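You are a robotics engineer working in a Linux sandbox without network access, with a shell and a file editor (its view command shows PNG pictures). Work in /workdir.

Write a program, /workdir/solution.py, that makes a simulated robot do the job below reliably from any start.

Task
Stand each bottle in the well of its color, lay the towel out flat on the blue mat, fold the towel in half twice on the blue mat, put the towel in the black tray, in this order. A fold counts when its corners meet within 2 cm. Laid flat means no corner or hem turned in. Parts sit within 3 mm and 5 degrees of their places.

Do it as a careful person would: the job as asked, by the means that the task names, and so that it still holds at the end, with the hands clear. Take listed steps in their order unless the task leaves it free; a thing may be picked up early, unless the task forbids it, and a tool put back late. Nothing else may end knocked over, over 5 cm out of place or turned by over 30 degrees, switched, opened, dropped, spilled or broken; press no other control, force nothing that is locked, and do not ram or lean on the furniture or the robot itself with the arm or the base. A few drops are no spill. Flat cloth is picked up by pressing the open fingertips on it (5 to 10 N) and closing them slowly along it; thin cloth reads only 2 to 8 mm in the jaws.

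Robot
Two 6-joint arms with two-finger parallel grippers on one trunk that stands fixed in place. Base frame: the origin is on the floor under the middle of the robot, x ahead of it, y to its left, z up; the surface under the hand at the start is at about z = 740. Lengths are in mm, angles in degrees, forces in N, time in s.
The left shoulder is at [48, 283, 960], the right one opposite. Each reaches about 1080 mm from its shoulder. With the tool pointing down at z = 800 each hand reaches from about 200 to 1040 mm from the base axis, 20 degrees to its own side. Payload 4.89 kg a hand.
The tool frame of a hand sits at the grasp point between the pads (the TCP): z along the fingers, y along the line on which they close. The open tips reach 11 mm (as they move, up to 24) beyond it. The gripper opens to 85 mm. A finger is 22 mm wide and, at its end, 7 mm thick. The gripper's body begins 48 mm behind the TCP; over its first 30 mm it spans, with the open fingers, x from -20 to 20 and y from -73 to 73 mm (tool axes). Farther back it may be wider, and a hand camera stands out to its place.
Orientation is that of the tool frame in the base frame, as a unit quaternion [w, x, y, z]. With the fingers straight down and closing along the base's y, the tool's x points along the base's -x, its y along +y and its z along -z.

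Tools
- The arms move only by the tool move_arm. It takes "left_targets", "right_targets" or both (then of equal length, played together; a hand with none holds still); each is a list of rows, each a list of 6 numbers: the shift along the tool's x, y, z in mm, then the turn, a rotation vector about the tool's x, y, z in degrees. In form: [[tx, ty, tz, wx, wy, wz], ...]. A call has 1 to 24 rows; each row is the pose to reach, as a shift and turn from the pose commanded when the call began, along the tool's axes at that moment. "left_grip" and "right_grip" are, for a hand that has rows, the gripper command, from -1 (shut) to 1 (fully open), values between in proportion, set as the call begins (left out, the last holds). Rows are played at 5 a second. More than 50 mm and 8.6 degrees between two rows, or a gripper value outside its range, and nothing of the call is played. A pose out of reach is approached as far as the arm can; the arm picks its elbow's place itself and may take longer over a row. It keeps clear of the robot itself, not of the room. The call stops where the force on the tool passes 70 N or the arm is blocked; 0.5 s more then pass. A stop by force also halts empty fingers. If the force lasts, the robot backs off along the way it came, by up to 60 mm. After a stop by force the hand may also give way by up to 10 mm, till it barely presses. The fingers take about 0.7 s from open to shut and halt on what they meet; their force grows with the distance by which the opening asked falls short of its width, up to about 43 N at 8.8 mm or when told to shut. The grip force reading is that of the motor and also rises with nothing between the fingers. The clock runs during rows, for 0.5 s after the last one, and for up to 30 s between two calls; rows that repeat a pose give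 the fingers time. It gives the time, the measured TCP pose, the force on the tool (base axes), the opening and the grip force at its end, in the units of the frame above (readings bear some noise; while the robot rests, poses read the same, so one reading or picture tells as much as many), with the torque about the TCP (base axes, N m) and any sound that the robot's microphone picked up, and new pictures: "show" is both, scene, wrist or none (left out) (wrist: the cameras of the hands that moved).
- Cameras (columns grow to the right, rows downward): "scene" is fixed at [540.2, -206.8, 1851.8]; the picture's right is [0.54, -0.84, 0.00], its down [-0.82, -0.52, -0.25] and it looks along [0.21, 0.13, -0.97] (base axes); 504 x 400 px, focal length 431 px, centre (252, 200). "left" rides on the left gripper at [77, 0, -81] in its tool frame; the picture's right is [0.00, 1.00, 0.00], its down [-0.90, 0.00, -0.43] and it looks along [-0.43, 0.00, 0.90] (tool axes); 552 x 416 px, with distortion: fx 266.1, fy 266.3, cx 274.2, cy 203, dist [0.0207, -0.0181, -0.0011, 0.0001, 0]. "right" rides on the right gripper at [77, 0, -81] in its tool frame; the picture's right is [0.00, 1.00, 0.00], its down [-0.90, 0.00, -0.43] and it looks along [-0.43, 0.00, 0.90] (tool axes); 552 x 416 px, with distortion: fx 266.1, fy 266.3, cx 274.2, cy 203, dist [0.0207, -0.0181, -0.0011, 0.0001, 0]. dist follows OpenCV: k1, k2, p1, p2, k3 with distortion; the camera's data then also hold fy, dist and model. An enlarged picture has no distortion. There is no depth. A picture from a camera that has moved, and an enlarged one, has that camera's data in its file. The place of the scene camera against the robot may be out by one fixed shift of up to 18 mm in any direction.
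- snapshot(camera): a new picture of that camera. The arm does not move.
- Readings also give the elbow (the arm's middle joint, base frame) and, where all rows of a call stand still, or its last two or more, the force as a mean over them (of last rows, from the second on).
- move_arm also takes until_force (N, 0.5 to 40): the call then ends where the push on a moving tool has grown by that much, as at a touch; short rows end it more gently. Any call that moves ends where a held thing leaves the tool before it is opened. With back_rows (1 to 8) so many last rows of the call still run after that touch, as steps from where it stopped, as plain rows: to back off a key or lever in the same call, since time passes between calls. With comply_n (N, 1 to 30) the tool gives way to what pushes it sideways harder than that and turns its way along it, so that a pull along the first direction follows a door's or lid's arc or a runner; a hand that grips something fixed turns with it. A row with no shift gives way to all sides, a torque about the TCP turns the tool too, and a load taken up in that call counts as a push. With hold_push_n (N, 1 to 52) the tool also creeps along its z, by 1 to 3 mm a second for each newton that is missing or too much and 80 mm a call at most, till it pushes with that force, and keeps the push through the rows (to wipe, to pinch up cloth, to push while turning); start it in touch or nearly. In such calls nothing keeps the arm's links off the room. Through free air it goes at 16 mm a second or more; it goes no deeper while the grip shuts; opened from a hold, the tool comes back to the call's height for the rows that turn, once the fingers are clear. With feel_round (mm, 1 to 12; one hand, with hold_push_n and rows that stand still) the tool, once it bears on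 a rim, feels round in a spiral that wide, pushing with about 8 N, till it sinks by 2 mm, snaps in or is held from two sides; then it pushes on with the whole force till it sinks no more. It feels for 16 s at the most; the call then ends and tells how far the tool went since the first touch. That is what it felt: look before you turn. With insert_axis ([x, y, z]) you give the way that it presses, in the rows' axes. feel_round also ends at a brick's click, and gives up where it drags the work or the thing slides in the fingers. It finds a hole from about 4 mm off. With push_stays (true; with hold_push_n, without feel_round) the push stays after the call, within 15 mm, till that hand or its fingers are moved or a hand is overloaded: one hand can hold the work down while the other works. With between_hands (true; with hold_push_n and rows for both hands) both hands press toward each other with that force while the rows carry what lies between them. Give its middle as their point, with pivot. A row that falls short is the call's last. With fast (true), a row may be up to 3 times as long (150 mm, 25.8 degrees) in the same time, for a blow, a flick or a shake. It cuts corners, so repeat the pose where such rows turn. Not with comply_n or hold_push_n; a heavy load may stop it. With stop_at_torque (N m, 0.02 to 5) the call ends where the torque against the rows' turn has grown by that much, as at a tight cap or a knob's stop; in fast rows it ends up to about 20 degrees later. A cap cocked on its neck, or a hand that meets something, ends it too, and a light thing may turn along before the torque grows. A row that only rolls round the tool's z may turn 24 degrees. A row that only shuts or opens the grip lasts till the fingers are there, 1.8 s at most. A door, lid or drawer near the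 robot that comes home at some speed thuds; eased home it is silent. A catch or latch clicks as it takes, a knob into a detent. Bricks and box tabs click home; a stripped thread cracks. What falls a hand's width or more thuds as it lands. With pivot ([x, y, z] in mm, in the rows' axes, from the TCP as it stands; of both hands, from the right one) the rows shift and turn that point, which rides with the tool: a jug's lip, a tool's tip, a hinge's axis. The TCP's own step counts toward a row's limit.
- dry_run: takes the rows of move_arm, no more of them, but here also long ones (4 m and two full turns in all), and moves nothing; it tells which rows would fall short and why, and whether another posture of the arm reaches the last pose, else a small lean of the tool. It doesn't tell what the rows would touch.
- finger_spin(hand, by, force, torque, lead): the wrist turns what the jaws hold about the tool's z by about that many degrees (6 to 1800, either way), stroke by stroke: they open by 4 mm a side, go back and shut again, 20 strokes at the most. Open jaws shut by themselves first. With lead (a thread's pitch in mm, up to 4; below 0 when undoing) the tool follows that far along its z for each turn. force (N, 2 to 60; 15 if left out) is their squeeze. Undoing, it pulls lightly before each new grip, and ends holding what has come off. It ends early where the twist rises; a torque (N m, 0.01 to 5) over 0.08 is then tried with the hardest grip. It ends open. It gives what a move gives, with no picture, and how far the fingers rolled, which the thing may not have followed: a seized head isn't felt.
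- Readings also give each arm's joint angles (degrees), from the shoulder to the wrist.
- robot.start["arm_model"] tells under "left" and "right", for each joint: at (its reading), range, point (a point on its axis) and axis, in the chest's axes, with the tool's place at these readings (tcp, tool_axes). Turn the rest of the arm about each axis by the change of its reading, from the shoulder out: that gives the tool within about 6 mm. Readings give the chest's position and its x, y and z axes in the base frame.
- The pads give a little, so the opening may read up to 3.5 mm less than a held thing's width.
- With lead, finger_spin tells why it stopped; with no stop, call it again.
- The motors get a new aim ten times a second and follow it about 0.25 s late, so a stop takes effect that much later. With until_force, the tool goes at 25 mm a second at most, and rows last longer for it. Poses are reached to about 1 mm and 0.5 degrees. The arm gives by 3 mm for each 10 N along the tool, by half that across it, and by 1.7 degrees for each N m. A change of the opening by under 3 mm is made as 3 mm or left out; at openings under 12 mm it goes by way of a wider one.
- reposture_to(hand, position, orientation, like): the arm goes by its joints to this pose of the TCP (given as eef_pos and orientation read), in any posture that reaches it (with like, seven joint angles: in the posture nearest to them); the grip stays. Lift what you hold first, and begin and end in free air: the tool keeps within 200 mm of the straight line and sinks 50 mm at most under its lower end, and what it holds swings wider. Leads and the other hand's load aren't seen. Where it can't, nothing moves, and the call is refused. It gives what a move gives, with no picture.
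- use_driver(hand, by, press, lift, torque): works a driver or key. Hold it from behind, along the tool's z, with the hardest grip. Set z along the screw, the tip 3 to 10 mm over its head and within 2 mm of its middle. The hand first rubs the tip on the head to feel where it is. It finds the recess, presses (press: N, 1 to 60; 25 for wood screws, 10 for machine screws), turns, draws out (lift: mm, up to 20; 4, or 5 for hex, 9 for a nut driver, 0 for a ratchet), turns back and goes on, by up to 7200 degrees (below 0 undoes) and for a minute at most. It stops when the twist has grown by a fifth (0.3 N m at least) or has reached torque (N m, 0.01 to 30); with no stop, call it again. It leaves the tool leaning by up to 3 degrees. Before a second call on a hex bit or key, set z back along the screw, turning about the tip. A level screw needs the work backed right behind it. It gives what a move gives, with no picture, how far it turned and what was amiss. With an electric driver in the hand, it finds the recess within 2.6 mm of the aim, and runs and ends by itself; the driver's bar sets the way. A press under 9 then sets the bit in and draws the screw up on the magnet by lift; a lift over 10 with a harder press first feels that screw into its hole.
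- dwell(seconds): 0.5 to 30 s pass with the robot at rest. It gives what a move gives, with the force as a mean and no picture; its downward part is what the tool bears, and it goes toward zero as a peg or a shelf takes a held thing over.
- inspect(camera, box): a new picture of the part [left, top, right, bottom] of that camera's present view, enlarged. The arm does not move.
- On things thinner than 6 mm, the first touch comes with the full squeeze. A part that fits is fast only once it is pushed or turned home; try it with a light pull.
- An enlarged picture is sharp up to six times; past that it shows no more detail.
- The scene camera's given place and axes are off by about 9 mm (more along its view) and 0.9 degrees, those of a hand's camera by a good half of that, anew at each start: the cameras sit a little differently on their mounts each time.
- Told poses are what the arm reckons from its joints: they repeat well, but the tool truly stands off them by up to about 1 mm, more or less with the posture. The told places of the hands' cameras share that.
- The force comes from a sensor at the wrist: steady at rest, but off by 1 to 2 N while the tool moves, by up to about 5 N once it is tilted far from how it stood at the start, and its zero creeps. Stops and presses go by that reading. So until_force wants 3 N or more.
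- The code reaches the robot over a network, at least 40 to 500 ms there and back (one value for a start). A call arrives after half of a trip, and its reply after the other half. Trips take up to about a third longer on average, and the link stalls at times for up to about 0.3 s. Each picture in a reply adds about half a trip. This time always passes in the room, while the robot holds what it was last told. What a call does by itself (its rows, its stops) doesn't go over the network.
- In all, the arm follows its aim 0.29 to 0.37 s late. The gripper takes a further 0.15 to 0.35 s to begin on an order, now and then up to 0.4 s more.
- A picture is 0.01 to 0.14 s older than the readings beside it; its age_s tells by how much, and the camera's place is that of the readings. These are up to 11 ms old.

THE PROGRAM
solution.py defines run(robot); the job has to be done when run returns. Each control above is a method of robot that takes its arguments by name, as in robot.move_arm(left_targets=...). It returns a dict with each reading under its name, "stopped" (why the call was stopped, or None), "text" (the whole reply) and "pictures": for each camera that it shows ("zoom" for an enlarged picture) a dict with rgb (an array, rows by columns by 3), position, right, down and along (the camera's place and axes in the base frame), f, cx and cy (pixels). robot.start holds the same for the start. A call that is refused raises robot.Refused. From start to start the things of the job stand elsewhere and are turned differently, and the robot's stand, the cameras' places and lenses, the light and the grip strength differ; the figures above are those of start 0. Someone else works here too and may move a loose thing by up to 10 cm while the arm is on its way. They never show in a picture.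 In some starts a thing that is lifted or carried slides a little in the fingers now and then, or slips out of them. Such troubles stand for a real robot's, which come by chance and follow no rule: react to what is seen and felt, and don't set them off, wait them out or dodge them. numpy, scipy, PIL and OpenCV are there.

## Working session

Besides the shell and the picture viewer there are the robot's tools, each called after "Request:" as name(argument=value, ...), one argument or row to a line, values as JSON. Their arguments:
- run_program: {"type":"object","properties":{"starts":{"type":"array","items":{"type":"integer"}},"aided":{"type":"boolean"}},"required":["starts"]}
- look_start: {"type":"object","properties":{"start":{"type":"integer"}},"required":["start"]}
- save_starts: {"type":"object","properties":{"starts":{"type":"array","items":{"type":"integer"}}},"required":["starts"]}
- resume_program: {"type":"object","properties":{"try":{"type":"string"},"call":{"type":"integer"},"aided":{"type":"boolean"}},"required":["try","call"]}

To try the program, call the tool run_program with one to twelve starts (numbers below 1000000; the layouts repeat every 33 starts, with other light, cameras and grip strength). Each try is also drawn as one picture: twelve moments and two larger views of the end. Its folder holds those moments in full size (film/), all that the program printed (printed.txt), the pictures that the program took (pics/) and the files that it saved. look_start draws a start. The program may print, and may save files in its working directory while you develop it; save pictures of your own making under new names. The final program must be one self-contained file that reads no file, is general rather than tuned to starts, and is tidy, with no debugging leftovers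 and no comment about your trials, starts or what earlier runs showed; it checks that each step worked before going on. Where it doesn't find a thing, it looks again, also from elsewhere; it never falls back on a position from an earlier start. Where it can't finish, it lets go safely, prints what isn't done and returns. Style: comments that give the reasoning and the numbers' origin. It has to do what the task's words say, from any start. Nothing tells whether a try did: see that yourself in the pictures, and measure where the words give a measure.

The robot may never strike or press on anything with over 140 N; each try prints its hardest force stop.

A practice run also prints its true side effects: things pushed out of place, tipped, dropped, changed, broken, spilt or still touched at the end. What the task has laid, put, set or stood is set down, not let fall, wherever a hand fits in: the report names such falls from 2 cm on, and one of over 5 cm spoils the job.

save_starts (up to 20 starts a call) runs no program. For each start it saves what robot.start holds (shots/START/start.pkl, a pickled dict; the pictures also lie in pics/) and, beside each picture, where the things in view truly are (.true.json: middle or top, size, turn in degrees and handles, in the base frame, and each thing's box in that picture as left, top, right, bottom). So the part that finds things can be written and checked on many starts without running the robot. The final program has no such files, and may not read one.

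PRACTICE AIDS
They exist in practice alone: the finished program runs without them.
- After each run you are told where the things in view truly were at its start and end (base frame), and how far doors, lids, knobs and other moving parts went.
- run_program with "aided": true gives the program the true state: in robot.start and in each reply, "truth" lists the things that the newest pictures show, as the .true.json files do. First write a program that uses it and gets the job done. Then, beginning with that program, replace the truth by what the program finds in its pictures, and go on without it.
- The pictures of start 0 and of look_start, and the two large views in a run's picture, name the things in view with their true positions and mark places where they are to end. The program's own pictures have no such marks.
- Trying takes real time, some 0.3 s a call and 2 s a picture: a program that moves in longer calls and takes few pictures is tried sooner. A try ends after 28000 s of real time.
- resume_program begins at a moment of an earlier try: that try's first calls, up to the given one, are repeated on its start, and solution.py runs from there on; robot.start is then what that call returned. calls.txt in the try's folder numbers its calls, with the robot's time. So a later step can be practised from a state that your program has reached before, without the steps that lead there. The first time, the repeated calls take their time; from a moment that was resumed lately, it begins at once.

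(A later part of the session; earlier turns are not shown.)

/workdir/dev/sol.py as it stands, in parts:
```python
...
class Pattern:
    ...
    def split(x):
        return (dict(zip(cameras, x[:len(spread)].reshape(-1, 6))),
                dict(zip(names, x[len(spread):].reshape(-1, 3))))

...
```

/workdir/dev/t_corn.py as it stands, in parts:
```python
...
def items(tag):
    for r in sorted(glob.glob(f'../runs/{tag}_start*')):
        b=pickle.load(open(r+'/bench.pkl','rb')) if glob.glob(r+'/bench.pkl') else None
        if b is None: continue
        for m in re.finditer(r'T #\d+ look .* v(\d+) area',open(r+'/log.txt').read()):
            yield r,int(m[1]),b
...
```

Request:
run_program(
  starts=[53,54,55,56,57,58],
)

```text
start 53: the program ran to its end; ended at 733 s after 279 calls; force stops 0; side effects: none; picture: runs/094_start53/film.png
truly, at the start (base frame, mm): color wheel caddy middle [687.0, -388.0, 758.0], turned -96.0 degrees; white squeeze bottle middle [823.0, -40.0, 798.0], turned -118.0 degrees; red squeeze bottle middle [914.0, 41.0, 798.0], turned -155.0 degrees; orange squeeze bottle middle [685.0, -23.0, 798.0], turned 45.0 degrees; yellow squeeze bottle middle [845.0, 116.0, 798.0], turned 49.0 degrees; green squeeze bottle middle [763.0, -117.0, 798.0], turned 86.0 degrees; blue squeeze bottle middle [723.0, -180.0, 798.0], turned -84.0 degrees; purple squeeze bottle middle [927.0, -128.0, 798.0], turned -143.0 degrees; towel middle [834.0, 351.0, 761.0], its own corners [[824.0, 347.0, 741.0], [893.0, 250.0, 751.0], [881.0, 351.0, 744.0], [742.0, 479.0, 741.0]], 25% lying open; blue mat top [815.0, -15.0, 742.0], turned -90.0 degrees; linen tray top [896.0, -421.0, 744.0], turned -91.0 degrees; black tray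 middle [896.0, -421.0, 752.0], turned -91.0 degrees
truly, at the end (base frame, mm): color wheel caddy middle [687.0, -388.0, 758.0], turned -96.0 degrees; white squeeze bottle middle [687.0, -388.0, 804.0], turned -118.0 degrees; red squeeze bottle middle [732.0, -419.0, 804.0], turned 165.0 degrees; orange squeeze bottle middle [682.0, -442.0, 804.0], turned -29.0 degrees; yellow squeeze bottle middle [636.0, -410.0, 804.0], turned 55.0 degrees; green squeeze bottle middle [643.0, -356.0, 804.0], turned 101.0 degrees; blue squeeze bottle middle [693.0, -333.0, 804.0], turned -54.0 degrees; purple squeeze bottle middle [737.0, -365.0, 804.0], turned 107.0 degrees; towel middle [904.0, -425.0, 748.0], its own corners [[847.0, -322.0, 750.0], [849.0, -323.0, 751.0], [851.0, -322.0, 752.0], [849.0, -321.0, 745.0]], 26% lying open; blue mat top [815.0, -15.0, 742.0], turned -90.0 degrees; linen tray top [896.0, -421.0, 744.0], turned -91.0 degrees
All done.

start 54: the program ran to its end; ended at 716 s after 270 calls; force stops 0; side effects: none; picture: runs/094_start54/film.png
truly, at the start (base frame, mm): color wheel caddy middle [695.0, -352.0, 758.0], turned -92.0 degrees; white squeeze bottle middle [808.0, 87.0, 798.0], turned 42.0 degrees; red squeeze bottle middle [832.0, -40.0, 798.0], turned 146.0 degrees; orange squeeze bottle middle [763.0, -37.0, 798.0], turned 166.0 degrees; yellow squeeze bottle middle [875.0, 144.0, 798.0], turned 142.0 degrees; green squeeze bottle middle [742.0, 111.0, 798.0], turned -30.0 degrees; blue squeeze bottle middle [890.0, -156.0, 798.0], turned -55.0 degrees; purple squeeze bottle middle [798.0, -151.0, 798.0], turned -67.0 degrees; towel middle [854.0, 345.0, 761.0], its own corners [[823.0, 319.0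, 741.0], [930.0, 234.0, 758.0], [893.0, 345.0, 758.0], [763.0, 449.0, 741.0]], 26% lying open; blue mat top [815.0, -15.0, 742.0], turned -90.0 degrees; linen tray top [949.0, -397.0, 744.0], turned -97.0 degrees
truly, at the end (base frame, mm): color wheel caddy middle [695.0, -352.0, 758.0], turned -92.0 degrees; white squeeze bottle middle [695.0, -353.0, 804.0], turned 42.0 degrees; red squeeze bottle middle [742.0, -382.0, 804.0], turned 136.0 degrees; orange squeeze bottle middle [694.0, -407.0, 804.0], turned 102.0 degrees; yellow squeeze bottle middle [646.0, -377.0, 804.0], turned 138.0 degrees; green squeeze bottle middle [648.0, -323.0, 804.0], turned -36.0 degrees; blue squeeze bottle middle [698.0, -298.0, 804.0], turned -114.0 degrees; purple squeeze bottle middle [742.0, -327.0, 804.0], turned -32.0 degrees; towel middle [965.0, -404.0, 749.0], its own corners [[930.0, -294.0, 745.0], [922.0, -299.0, 752.0], [922.0, -297.0, 748.0], [928.0, -291.0, 747.0]], 25% lying open; blue mat top [815.0, -15.0, 742.0], turned -90.0 degrees; linen tray top [949.0, -397.0, 744.0], turned -97.0 degrees
All done.

start 55: the program ran to its end; ended at 725 s after 275 calls; force stops 0; side effects: none; picture: runs/094_start55/film.png
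truly, at the start (base frame, mm): color wheel caddy middle [708.0, -407.0, 758.0], turned 172.0 degrees; white squeeze bottle middle [705.0, -113.0, 798.0], turned -79.0 degrees; red squeeze bottle middle [684.0, -205.0, 798.0], turned 5.0 degrees; orange squeeze bottle middle [850.0, -78.0, 798.0], turned -43.0 degrees; yellow squeeze bottle middle [916.0, 60.0, 798.0], turned 26.0 degrees; green squeeze bottle middle [615.0, -200.0, 797.0], turned -149.0 degrees; blue squeeze bottle middle [803.0, 43.0, 798.0], turned 42.0 degrees; purple squeeze bottle middle [703.0, 96.0, 798.0], turned 104.0 degrees; towel middle [825.0, 353.0, 762.0], its own corners [[793.0, 331.0, 742.0], [909.0, 267.0, 759.0], [874.0, 362.0, 752.0], [702.0, 461.0, 741.0]], 26% lying open; blue mat top [815.0, -15.0, 742.0], turned -90.0 degrees; linen tray top [957.0, -389.0, 744.0], turned -93.0 degrees; black tray middle [957.0, -389.0, 752.0], turned -93.0 degrees
truly, at the end (base frame, mm): color wheel caddy middle [708.0, -407.0, 758.0], turned 172.0 degrees; white squeeze bottle middle [709.0, -407.0, 804.0], turned -79.0 degrees; red squeeze bottle middle [674.0, -451.0, 804.0], turned 64.0 degrees; orange squeeze bottle middle [654.0, -400.0, 804.0], turned -39.0 degrees; yellow squeeze bottle middle [688.0, -356.0, 804.0], turned -19.0 degrees; green squeeze bottle middle [742.0, -364.0, 804.0], turned -169.0 degrees; blue squeeze bottle middle [763.0, -415.0, 804.0], turned 45.0 degrees; purple squeeze bottle middle [730.0, -458.0, 804.0], turned 50.0 degrees; towel middle [969.0, -397.0, 749.0], its own corners [[924.0, -290.0, 745.0], [920.0, -301.0, 766.0], [919.0, -294.0, 752.0], [922.0, -288.0, 750.0]], 25% lying open; blue mat top [815.0, -15.0, 742.0], turned -90.0 degrees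; linen tray top [957.0, -389.0, 744.0], turned -93.0 degrees
All done.

start 56: the program ran to its end; ended at 483 s after 174 calls; force stops 0; side effects: none; picture: runs/094_start56/film.png
truly, at the start (base frame, mm): color wheel caddy middle [699.0, -541.0, 758.0], turned 175.0 degrees; white squeeze bottle middle [683.0, -309.0, 798.0], turned 155.0 degrees; red squeeze bottle middle [798.0, -71.0, 798.0], turned 125.0 degrees; orange squeeze bottle middle [889.0, -48.0, 798.0], turned -63.0 degrees; yellow squeeze bottle middle [713.0, -41.0, 798.0], turned 60.0 degrees; green squeeze bottle middle [824.0, -6.0, 798.0], turned -173.0 degrees; blue squeeze bottle middle [824.0, -233.0, 798.0], turned -52.0 degrees; purple squeeze bottle middle [939.0, -201.0, 798.0], turned -115.0 degrees; towel middle [778.0, 275.0, 761.0], its own corners [[755.0, 202.0, 745.0], [887.0, 209.0, 749.0], [810.0, 291.0, 744.0], [641.0, 357.0, 741.0]], 27% lying open; blue mat top [815.0, -115.0, 742.0], turned -90.0 degrees; linen tray top [940.0, -495.0, 744.0], turned -81.0 degrees; black tray middle [940.0, -495.0, 752.0], turned -81.0 degrees
truly, at the end (base frame, mm): color wheel caddy middle [699.0, -541.0, 758.0], turned 175.0 degrees; white squeeze bottle middle [699.0, -541.0, 804.0], turned 155.0 degrees; red squeeze bottle middle [667.0, -586.0, 804.0], turned 175.0 degrees; orange squeeze bottle middle [644.0, -537.0, 804.0], turned -33.0 degrees; yellow squeeze bottle middle [674.0, -491.0, 804.0], turned 20.0 degrees; green squeeze bottle middle [731.0, -496.0, 804.0], turned -137.0 degrees; blue squeeze bottle middle [753.0, -546.0, 804.0], turned -36.0 degrees; purple squeeze bottle middle [723.0, -591.0, 804.0], turned -145.0 degrees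; towel middle [949.0, -501.0, 748.0], its own corners [[877.0, -411.0, 747.0], [871.0, -413.0, 748.0], [877.0, -414.0, 751.0], [875.0, -410.0, 745.0]], 26% lying open; blue mat top [815.0, -115.0, 742.0], turned -90.0 degrees; linen tray top [940.0, -495.0, 744.0], turned -81.0 degrees
All done.

start 57: the program ran to its end; ended at 656 s after 258 calls; force stops 0; side effects: none; picture: runs/094_start57/film.png
truly, at the start (base frame, mm): color wheel caddy middle [701.0, -414.0, 758.0], turned 83.0 degrees; white squeeze bottle middle [720.0, 37.0, 798.0], turned -149.0 degrees; red squeeze bottle middle [791.0, 122.0, 798.0], turned 53.0 degrees; orange squeeze bottle middle [843.0, -133.0, 798.0], turned 121.0 degrees; yellow squeeze bottle middle [928.0, -187.0, 798.0], turned -144.0 degrees; green squeeze bottle middle [788.0, -20.0, 798.0], turned -169.0 degrees; blue squeeze bottle middle [747.0, -111.0, 798.0], turned 141.0 degrees; purple squeeze bottle middle [883.0, 124.0, 798.0], turned 146.0 degrees; towel middle [777.0, 366.0, 761.0], its own corners [[741.0, 361.0, 741.0], [834.0, 252.0, 756.0], [832.0, 351.0, 762.0], [693.0, 497.0, 741.0]], 29% lying open; blue mat top [815.0, -15.0, 742.0], turned -90.0 degrees; linen tray top [937.0, -422.0, 744.0], turned -101.0 degrees
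truly, at the end (base frame, mm): color wheel caddy middle [701.0, -414.0, 758.0], turned 83.0 degrees; white squeeze bottle middle [702.0, -415.0, 804.0], turned -149.0 degrees; red squeeze bottle middle [658.0, -381.0, 804.0], turned 18.0 degrees; orange squeeze bottle middle [708.0, -360.0, 804.0], turned 56.0 degrees; yellow squeeze bottle middle [751.0, -392.0, 804.0], turned -144.0 degrees; green squeeze bottle middle [745.0, -447.0, 804.0], turned -169.0 degrees; blue squeeze bottle middle [695.0, -469.0, 804.0], turned 77.0 degrees; purple squeeze bottle middle [651.0, -435.0, 804.0], turned 136.0 degrees; towel middle [951.0, -437.0, 749.0], its own corners [[915.0, -327.0, 745.0], [916.0, -334.0, 762.0], [910.0, -329.0, 749.0], [912.0, -325.0, 747.0]], 26% lying open; blue mat top [815.0, -15.0, 742.0], turned -90.0 degrees; linen tray top [937.0, -422.0, 744.0], turned -101.0 degrees
All done.

start 58: the program ran to its end; ended at 948 s after 365 calls; force stops 0; side effects: none; picture: runs/094_start58/film.png
truly, at the start (base frame, mm): color wheel caddy middle [694.0, -383.0, 758.0], turned 93.0 degrees; white squeeze bottle middle [696.0, -203.0, 798.0], turned -110.0 degrees; red squeeze bottle middle [816.0, 33.0, 798.0], turned 46.0 degrees; orange squeeze bottle middle [837.0, 135.0, 798.0], turned -103.0 degrees; yellow squeeze bottle middle [709.0, 93.0, 798.0], turned -3.0 degrees; green squeeze bottle middle [675.0, -96.0, 798.0], turned 164.0 degrees; blue squeeze bottle middle [824.0, -145.0, 798.0], turned -141.0 degrees; purple squeeze bottle middle [734.0, -117.0, 798.0], turned -24.0 degrees; towel middle [830.0, 385.0, 761.0], its own corners [[779.0, 353.0, 742.0], [904.0, 279.0, 750.0], [862.0, 408.0, 748.0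], [760.0, 501.0, 742.0]], 28% lying open; blue mat top [815.0, -15.0, 742.0], turned -90.0 degrees; linen tray top [931.0, -388.0, 744.0], turned -82.0 degrees
truly, at the end (base frame, mm): color wheel caddy middle [694.0, -383.0, 758.0], turned 93.0 degrees; white squeeze bottle middle [694.0, -383.0, 804.0], turned -109.0 degrees; red squeeze bottle middle [645.0, -358.0, 804.0], turned 41.0 degrees; orange squeeze bottle middle [691.0, -327.0, 804.0], turned 172.0 degrees; yellow squeeze bottle middle [739.0, -352.0, 804.0], turned 0.0 degrees; green squeeze bottle middle [743.0, -407.0, 804.0], turned 174.0 degrees; blue squeeze bottle middle [697.0, -437.0, 804.0], turned 165.0 degrees; purple squeeze bottle middle [648.0, -412.0, 804.0], turned 18.0 degrees; towel middle [943.0, -397.0, 749.0], its own corners [[869.0, -308.0, 752.0], [873.0, -305.0, 745.0], [871.0, -305.0, 747.0], [868.0, -306.0, 750.0]], 26% lying open; blue mat top [815.0, -15.0, 742.0], turned -90.0 degrees; linen tray top [931.0, -388.0, 744.0], turned -82.0 degrees
All done.
```

```bash
cd /workdir/runs; python3 - <<'EOF'
import cv2,numpy as np,glob,itertools
C={53:[[847,-322,750],[849,-323,751],[851,-322,752],[849,-321,745]],54:[[930,-294,745],[922,-299,752],[922,-297,748],[928,-291,747]],55:[[924,-290,745],[920,-301,766],[919,-294,752],[922,-288,750]],56:[[877,-411,747],[871,-413,748],[877,-414,751],[875,-410,745]],57:[[915,-327,745],[916,-334,762],[910,-329,749],[912,-325,747]],58:[[869,-308,752],[873,-305,745],[871,-305,747],[868,-306,750]],51:[[881,-210,748],[886,-212,746],[889,-210,745],[875,-221,757]]}
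for s,c in C.items():
    c=np.array(c,float); print(s,[round(max(np.linalg.norm((a-b)[:k]) for a,b in itertools.combinations(c,2)),1) for k in (3,2)])
def pics(s,kind): return sorted(glob.glob(f'094_start{s}/pics/*_{kind}.png'),key=lambda p:int(p.split('/')[-1].split('_')[0]))
ims=[]
for s in range(53,59):
    for f in (pics(s,'zoom')[-1],pics(s,'right')[-2]):
        im=cv2.resize(cv2.imread(f),(440,335),interpolation=cv2.INTER_AREA); cv2.putText(im,f[9:11]+' '+f.split('/')[-1],(3,14),0,0.5,(0,255,255),1); ims.append(im)
cv2.imwrite('/workdir/pics/m.png',np.vstack([np.hstack(ims[i:i+4]) for i in range(0,len(ims),4)]))
ims=[]
for s in range(53,59):
    row=[]
    for f in pics(s,'zoom')[-22:]:
        im=cv2.resize(cv2.imread(f),(160,120),interpolation=cv2.INTER_AREA); cv2.putText(im,f[9:11]+' '+f.split('/')[-1][:3],(3,12),0,0.4,(0,255,255),1); row.append(im)
    print(s,len(pics(s,'zoom')))
    while len(row)%11: row.append(np.zeros_like(row[0]))
    ims+=row
cv2.imwrite('/workdir/pics/m2.png',np.vstack([np.hstack(ims[i:i+11]) for i in range(0,len(ims),11)]))
EOF
```

```text
53 [np.float64(7.3), np.float64(4.0)]
54 [np.float64(11.7), np.float64(10.0)]
55 [np.float64(24.0), np.float64(13.2)]
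56 [np.float64(7.5), np.float64(6.3)]
57 [np.float64(18.4), np.float64(9.8)]
58 [np.float64(8.6), np.float64(5.1)]
51 [np.float64(21.5), np.float64(17.8)]
53 11
54 16
55 14
56 8
57 14
58 23
```

View /workdir/pics/m.png

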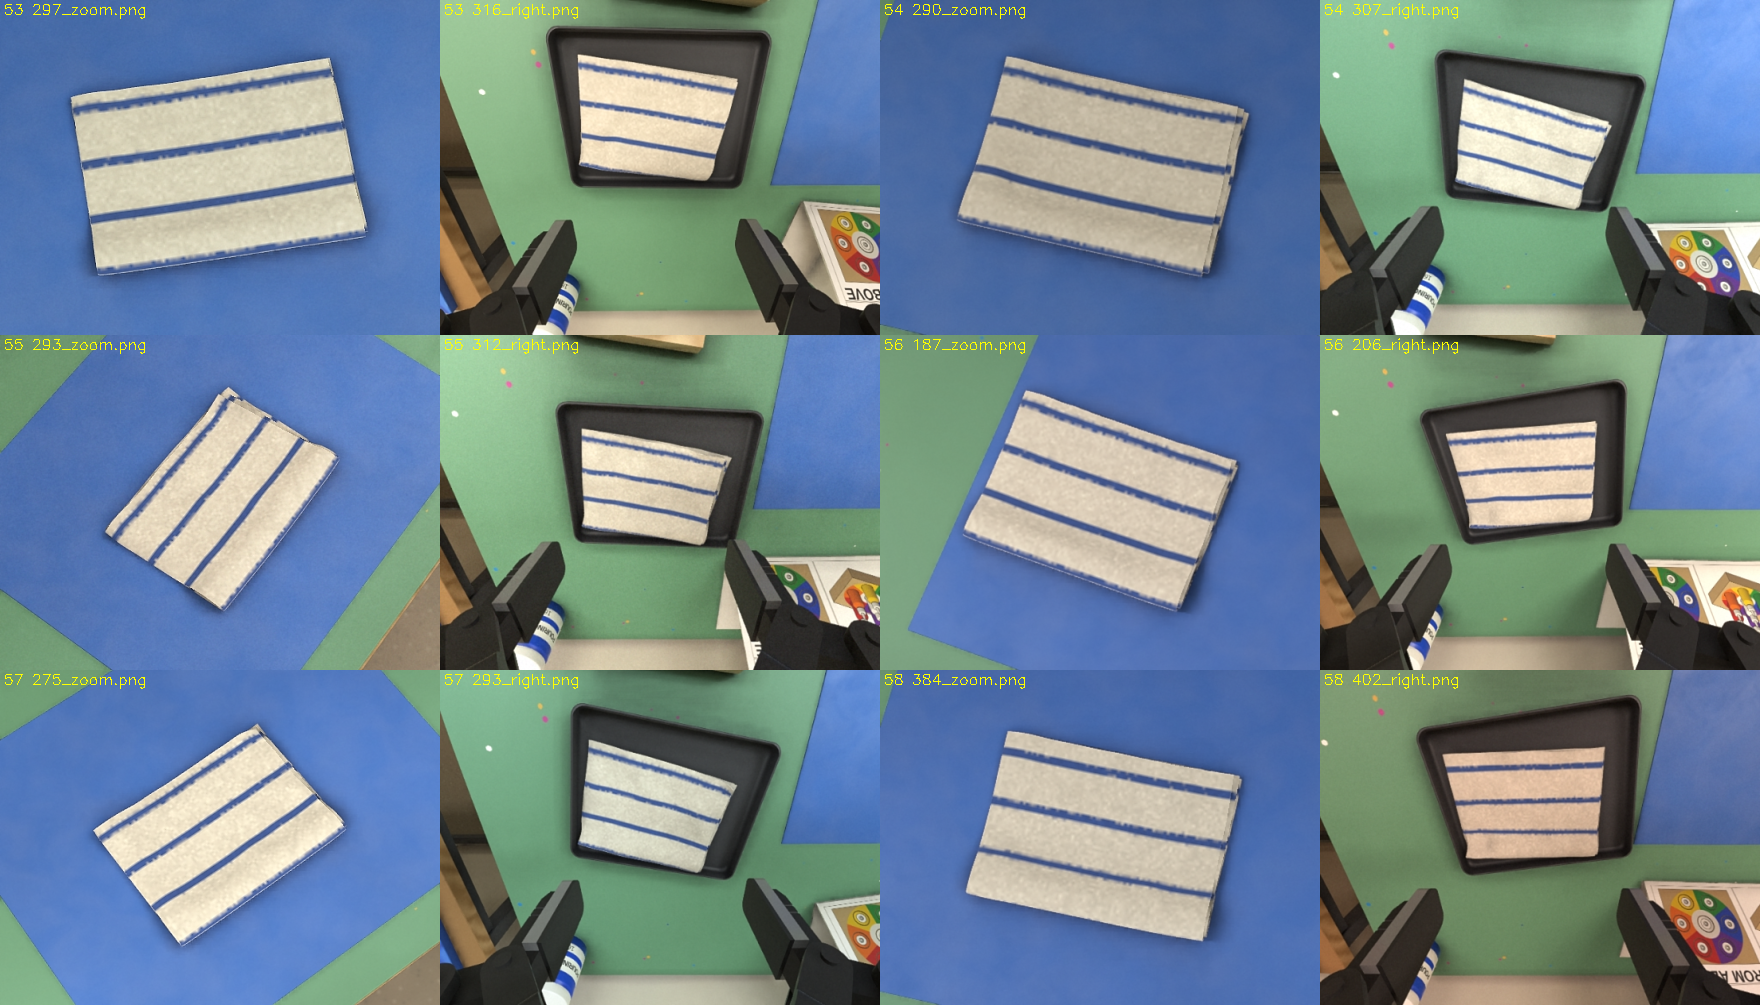

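View /workdir/pics/m2.png

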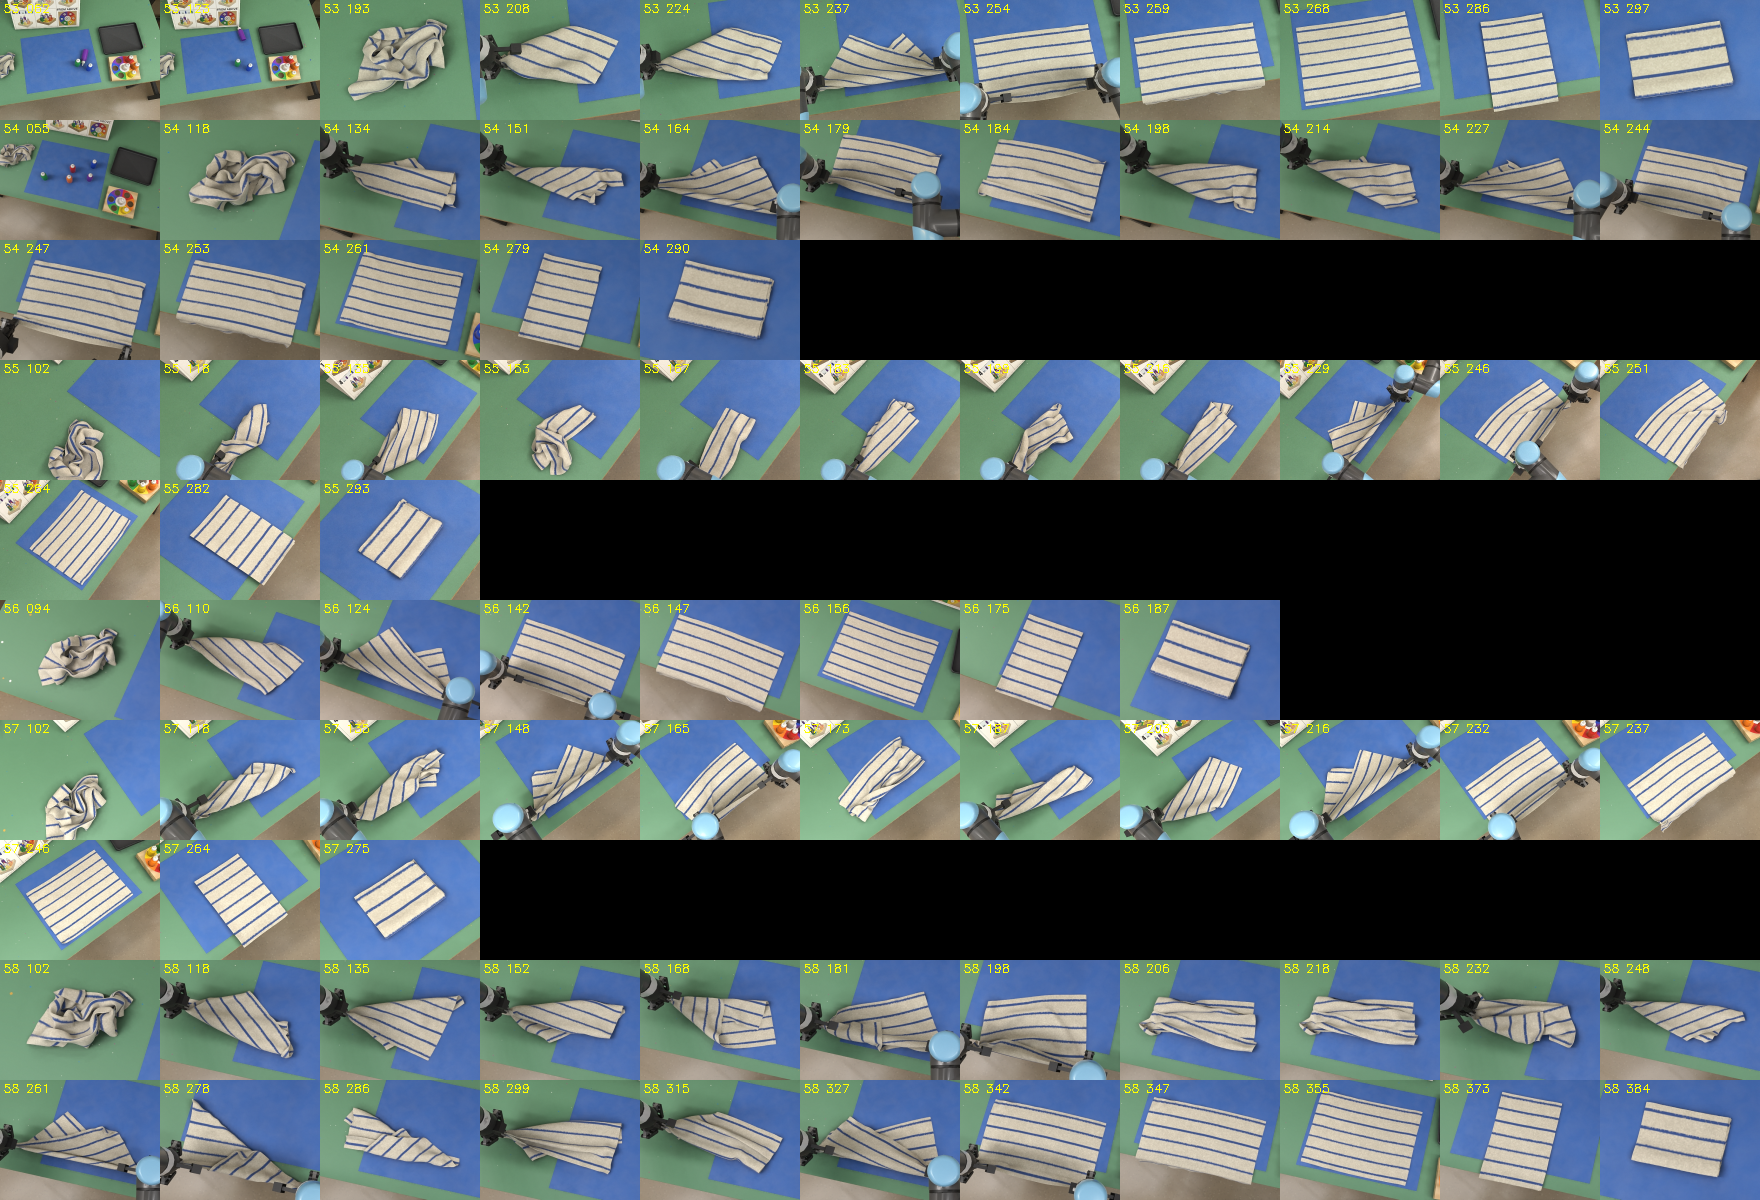

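```bash
cd /workdir/runs; python3 - <<'EOF'
import cv2,numpy as np,glob
def pics(d,kind): return sorted(glob.glob(f'{d}/pics/*_{kind}.png'),key=lambda p:int(p.split('/')[-1].split('_')[0]))
ims=[]
for d in ['093_start66','093_start70','093_start73','093_start74']:
    row=[]
    for f in pics(d,'zoom'):
        im=cv2.resize(cv2.imread(f),(160,120),interpolation=cv2.INTER_AREA); cv2.putText(im,f[9:11]+' '+f.split('/')[-1][:3],(3,12),0,0.4,(0,255,255),1); row.append(im)
    while len(row)%11: row.append(np.zeros_like(row[0]))
    ims+=row
top=np.vstack([np.hstack(ims[i:i+11]) for i in range(0,len(ims),11)])
big=[cv2.resize(cv2.imread(f),(440,335)) for f in pics('094_start53','zoom')[:2]+pics('094_start54','zoom')[:1]+pics('093_start66','zoom')[:1]]
cv2.imwrite('/workdir/pics/m.png',np.vstack([top,np.hstack(big)]))
EOF
cmp /workdir/solution.py 094_start53/solution.py && echo "solution.py is the file that was run"; grep -c DEV /workdir/solution.py
```

```text
solution.py is the file that was run
0
```

View /workdir/pics/m.png

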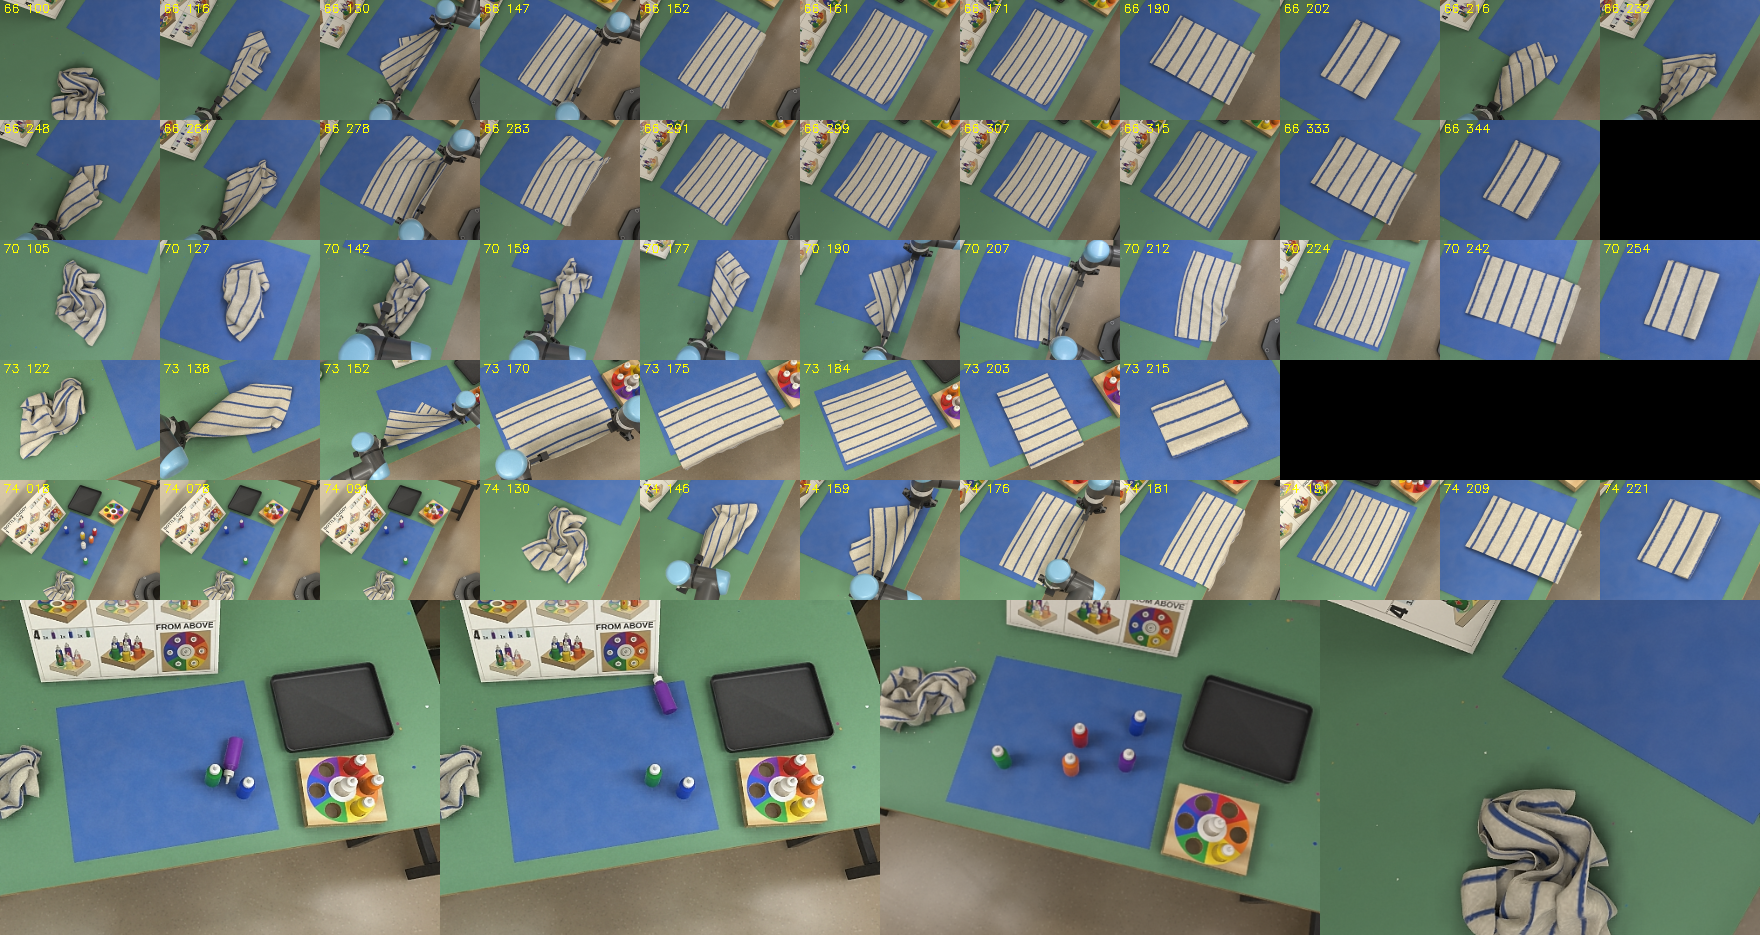

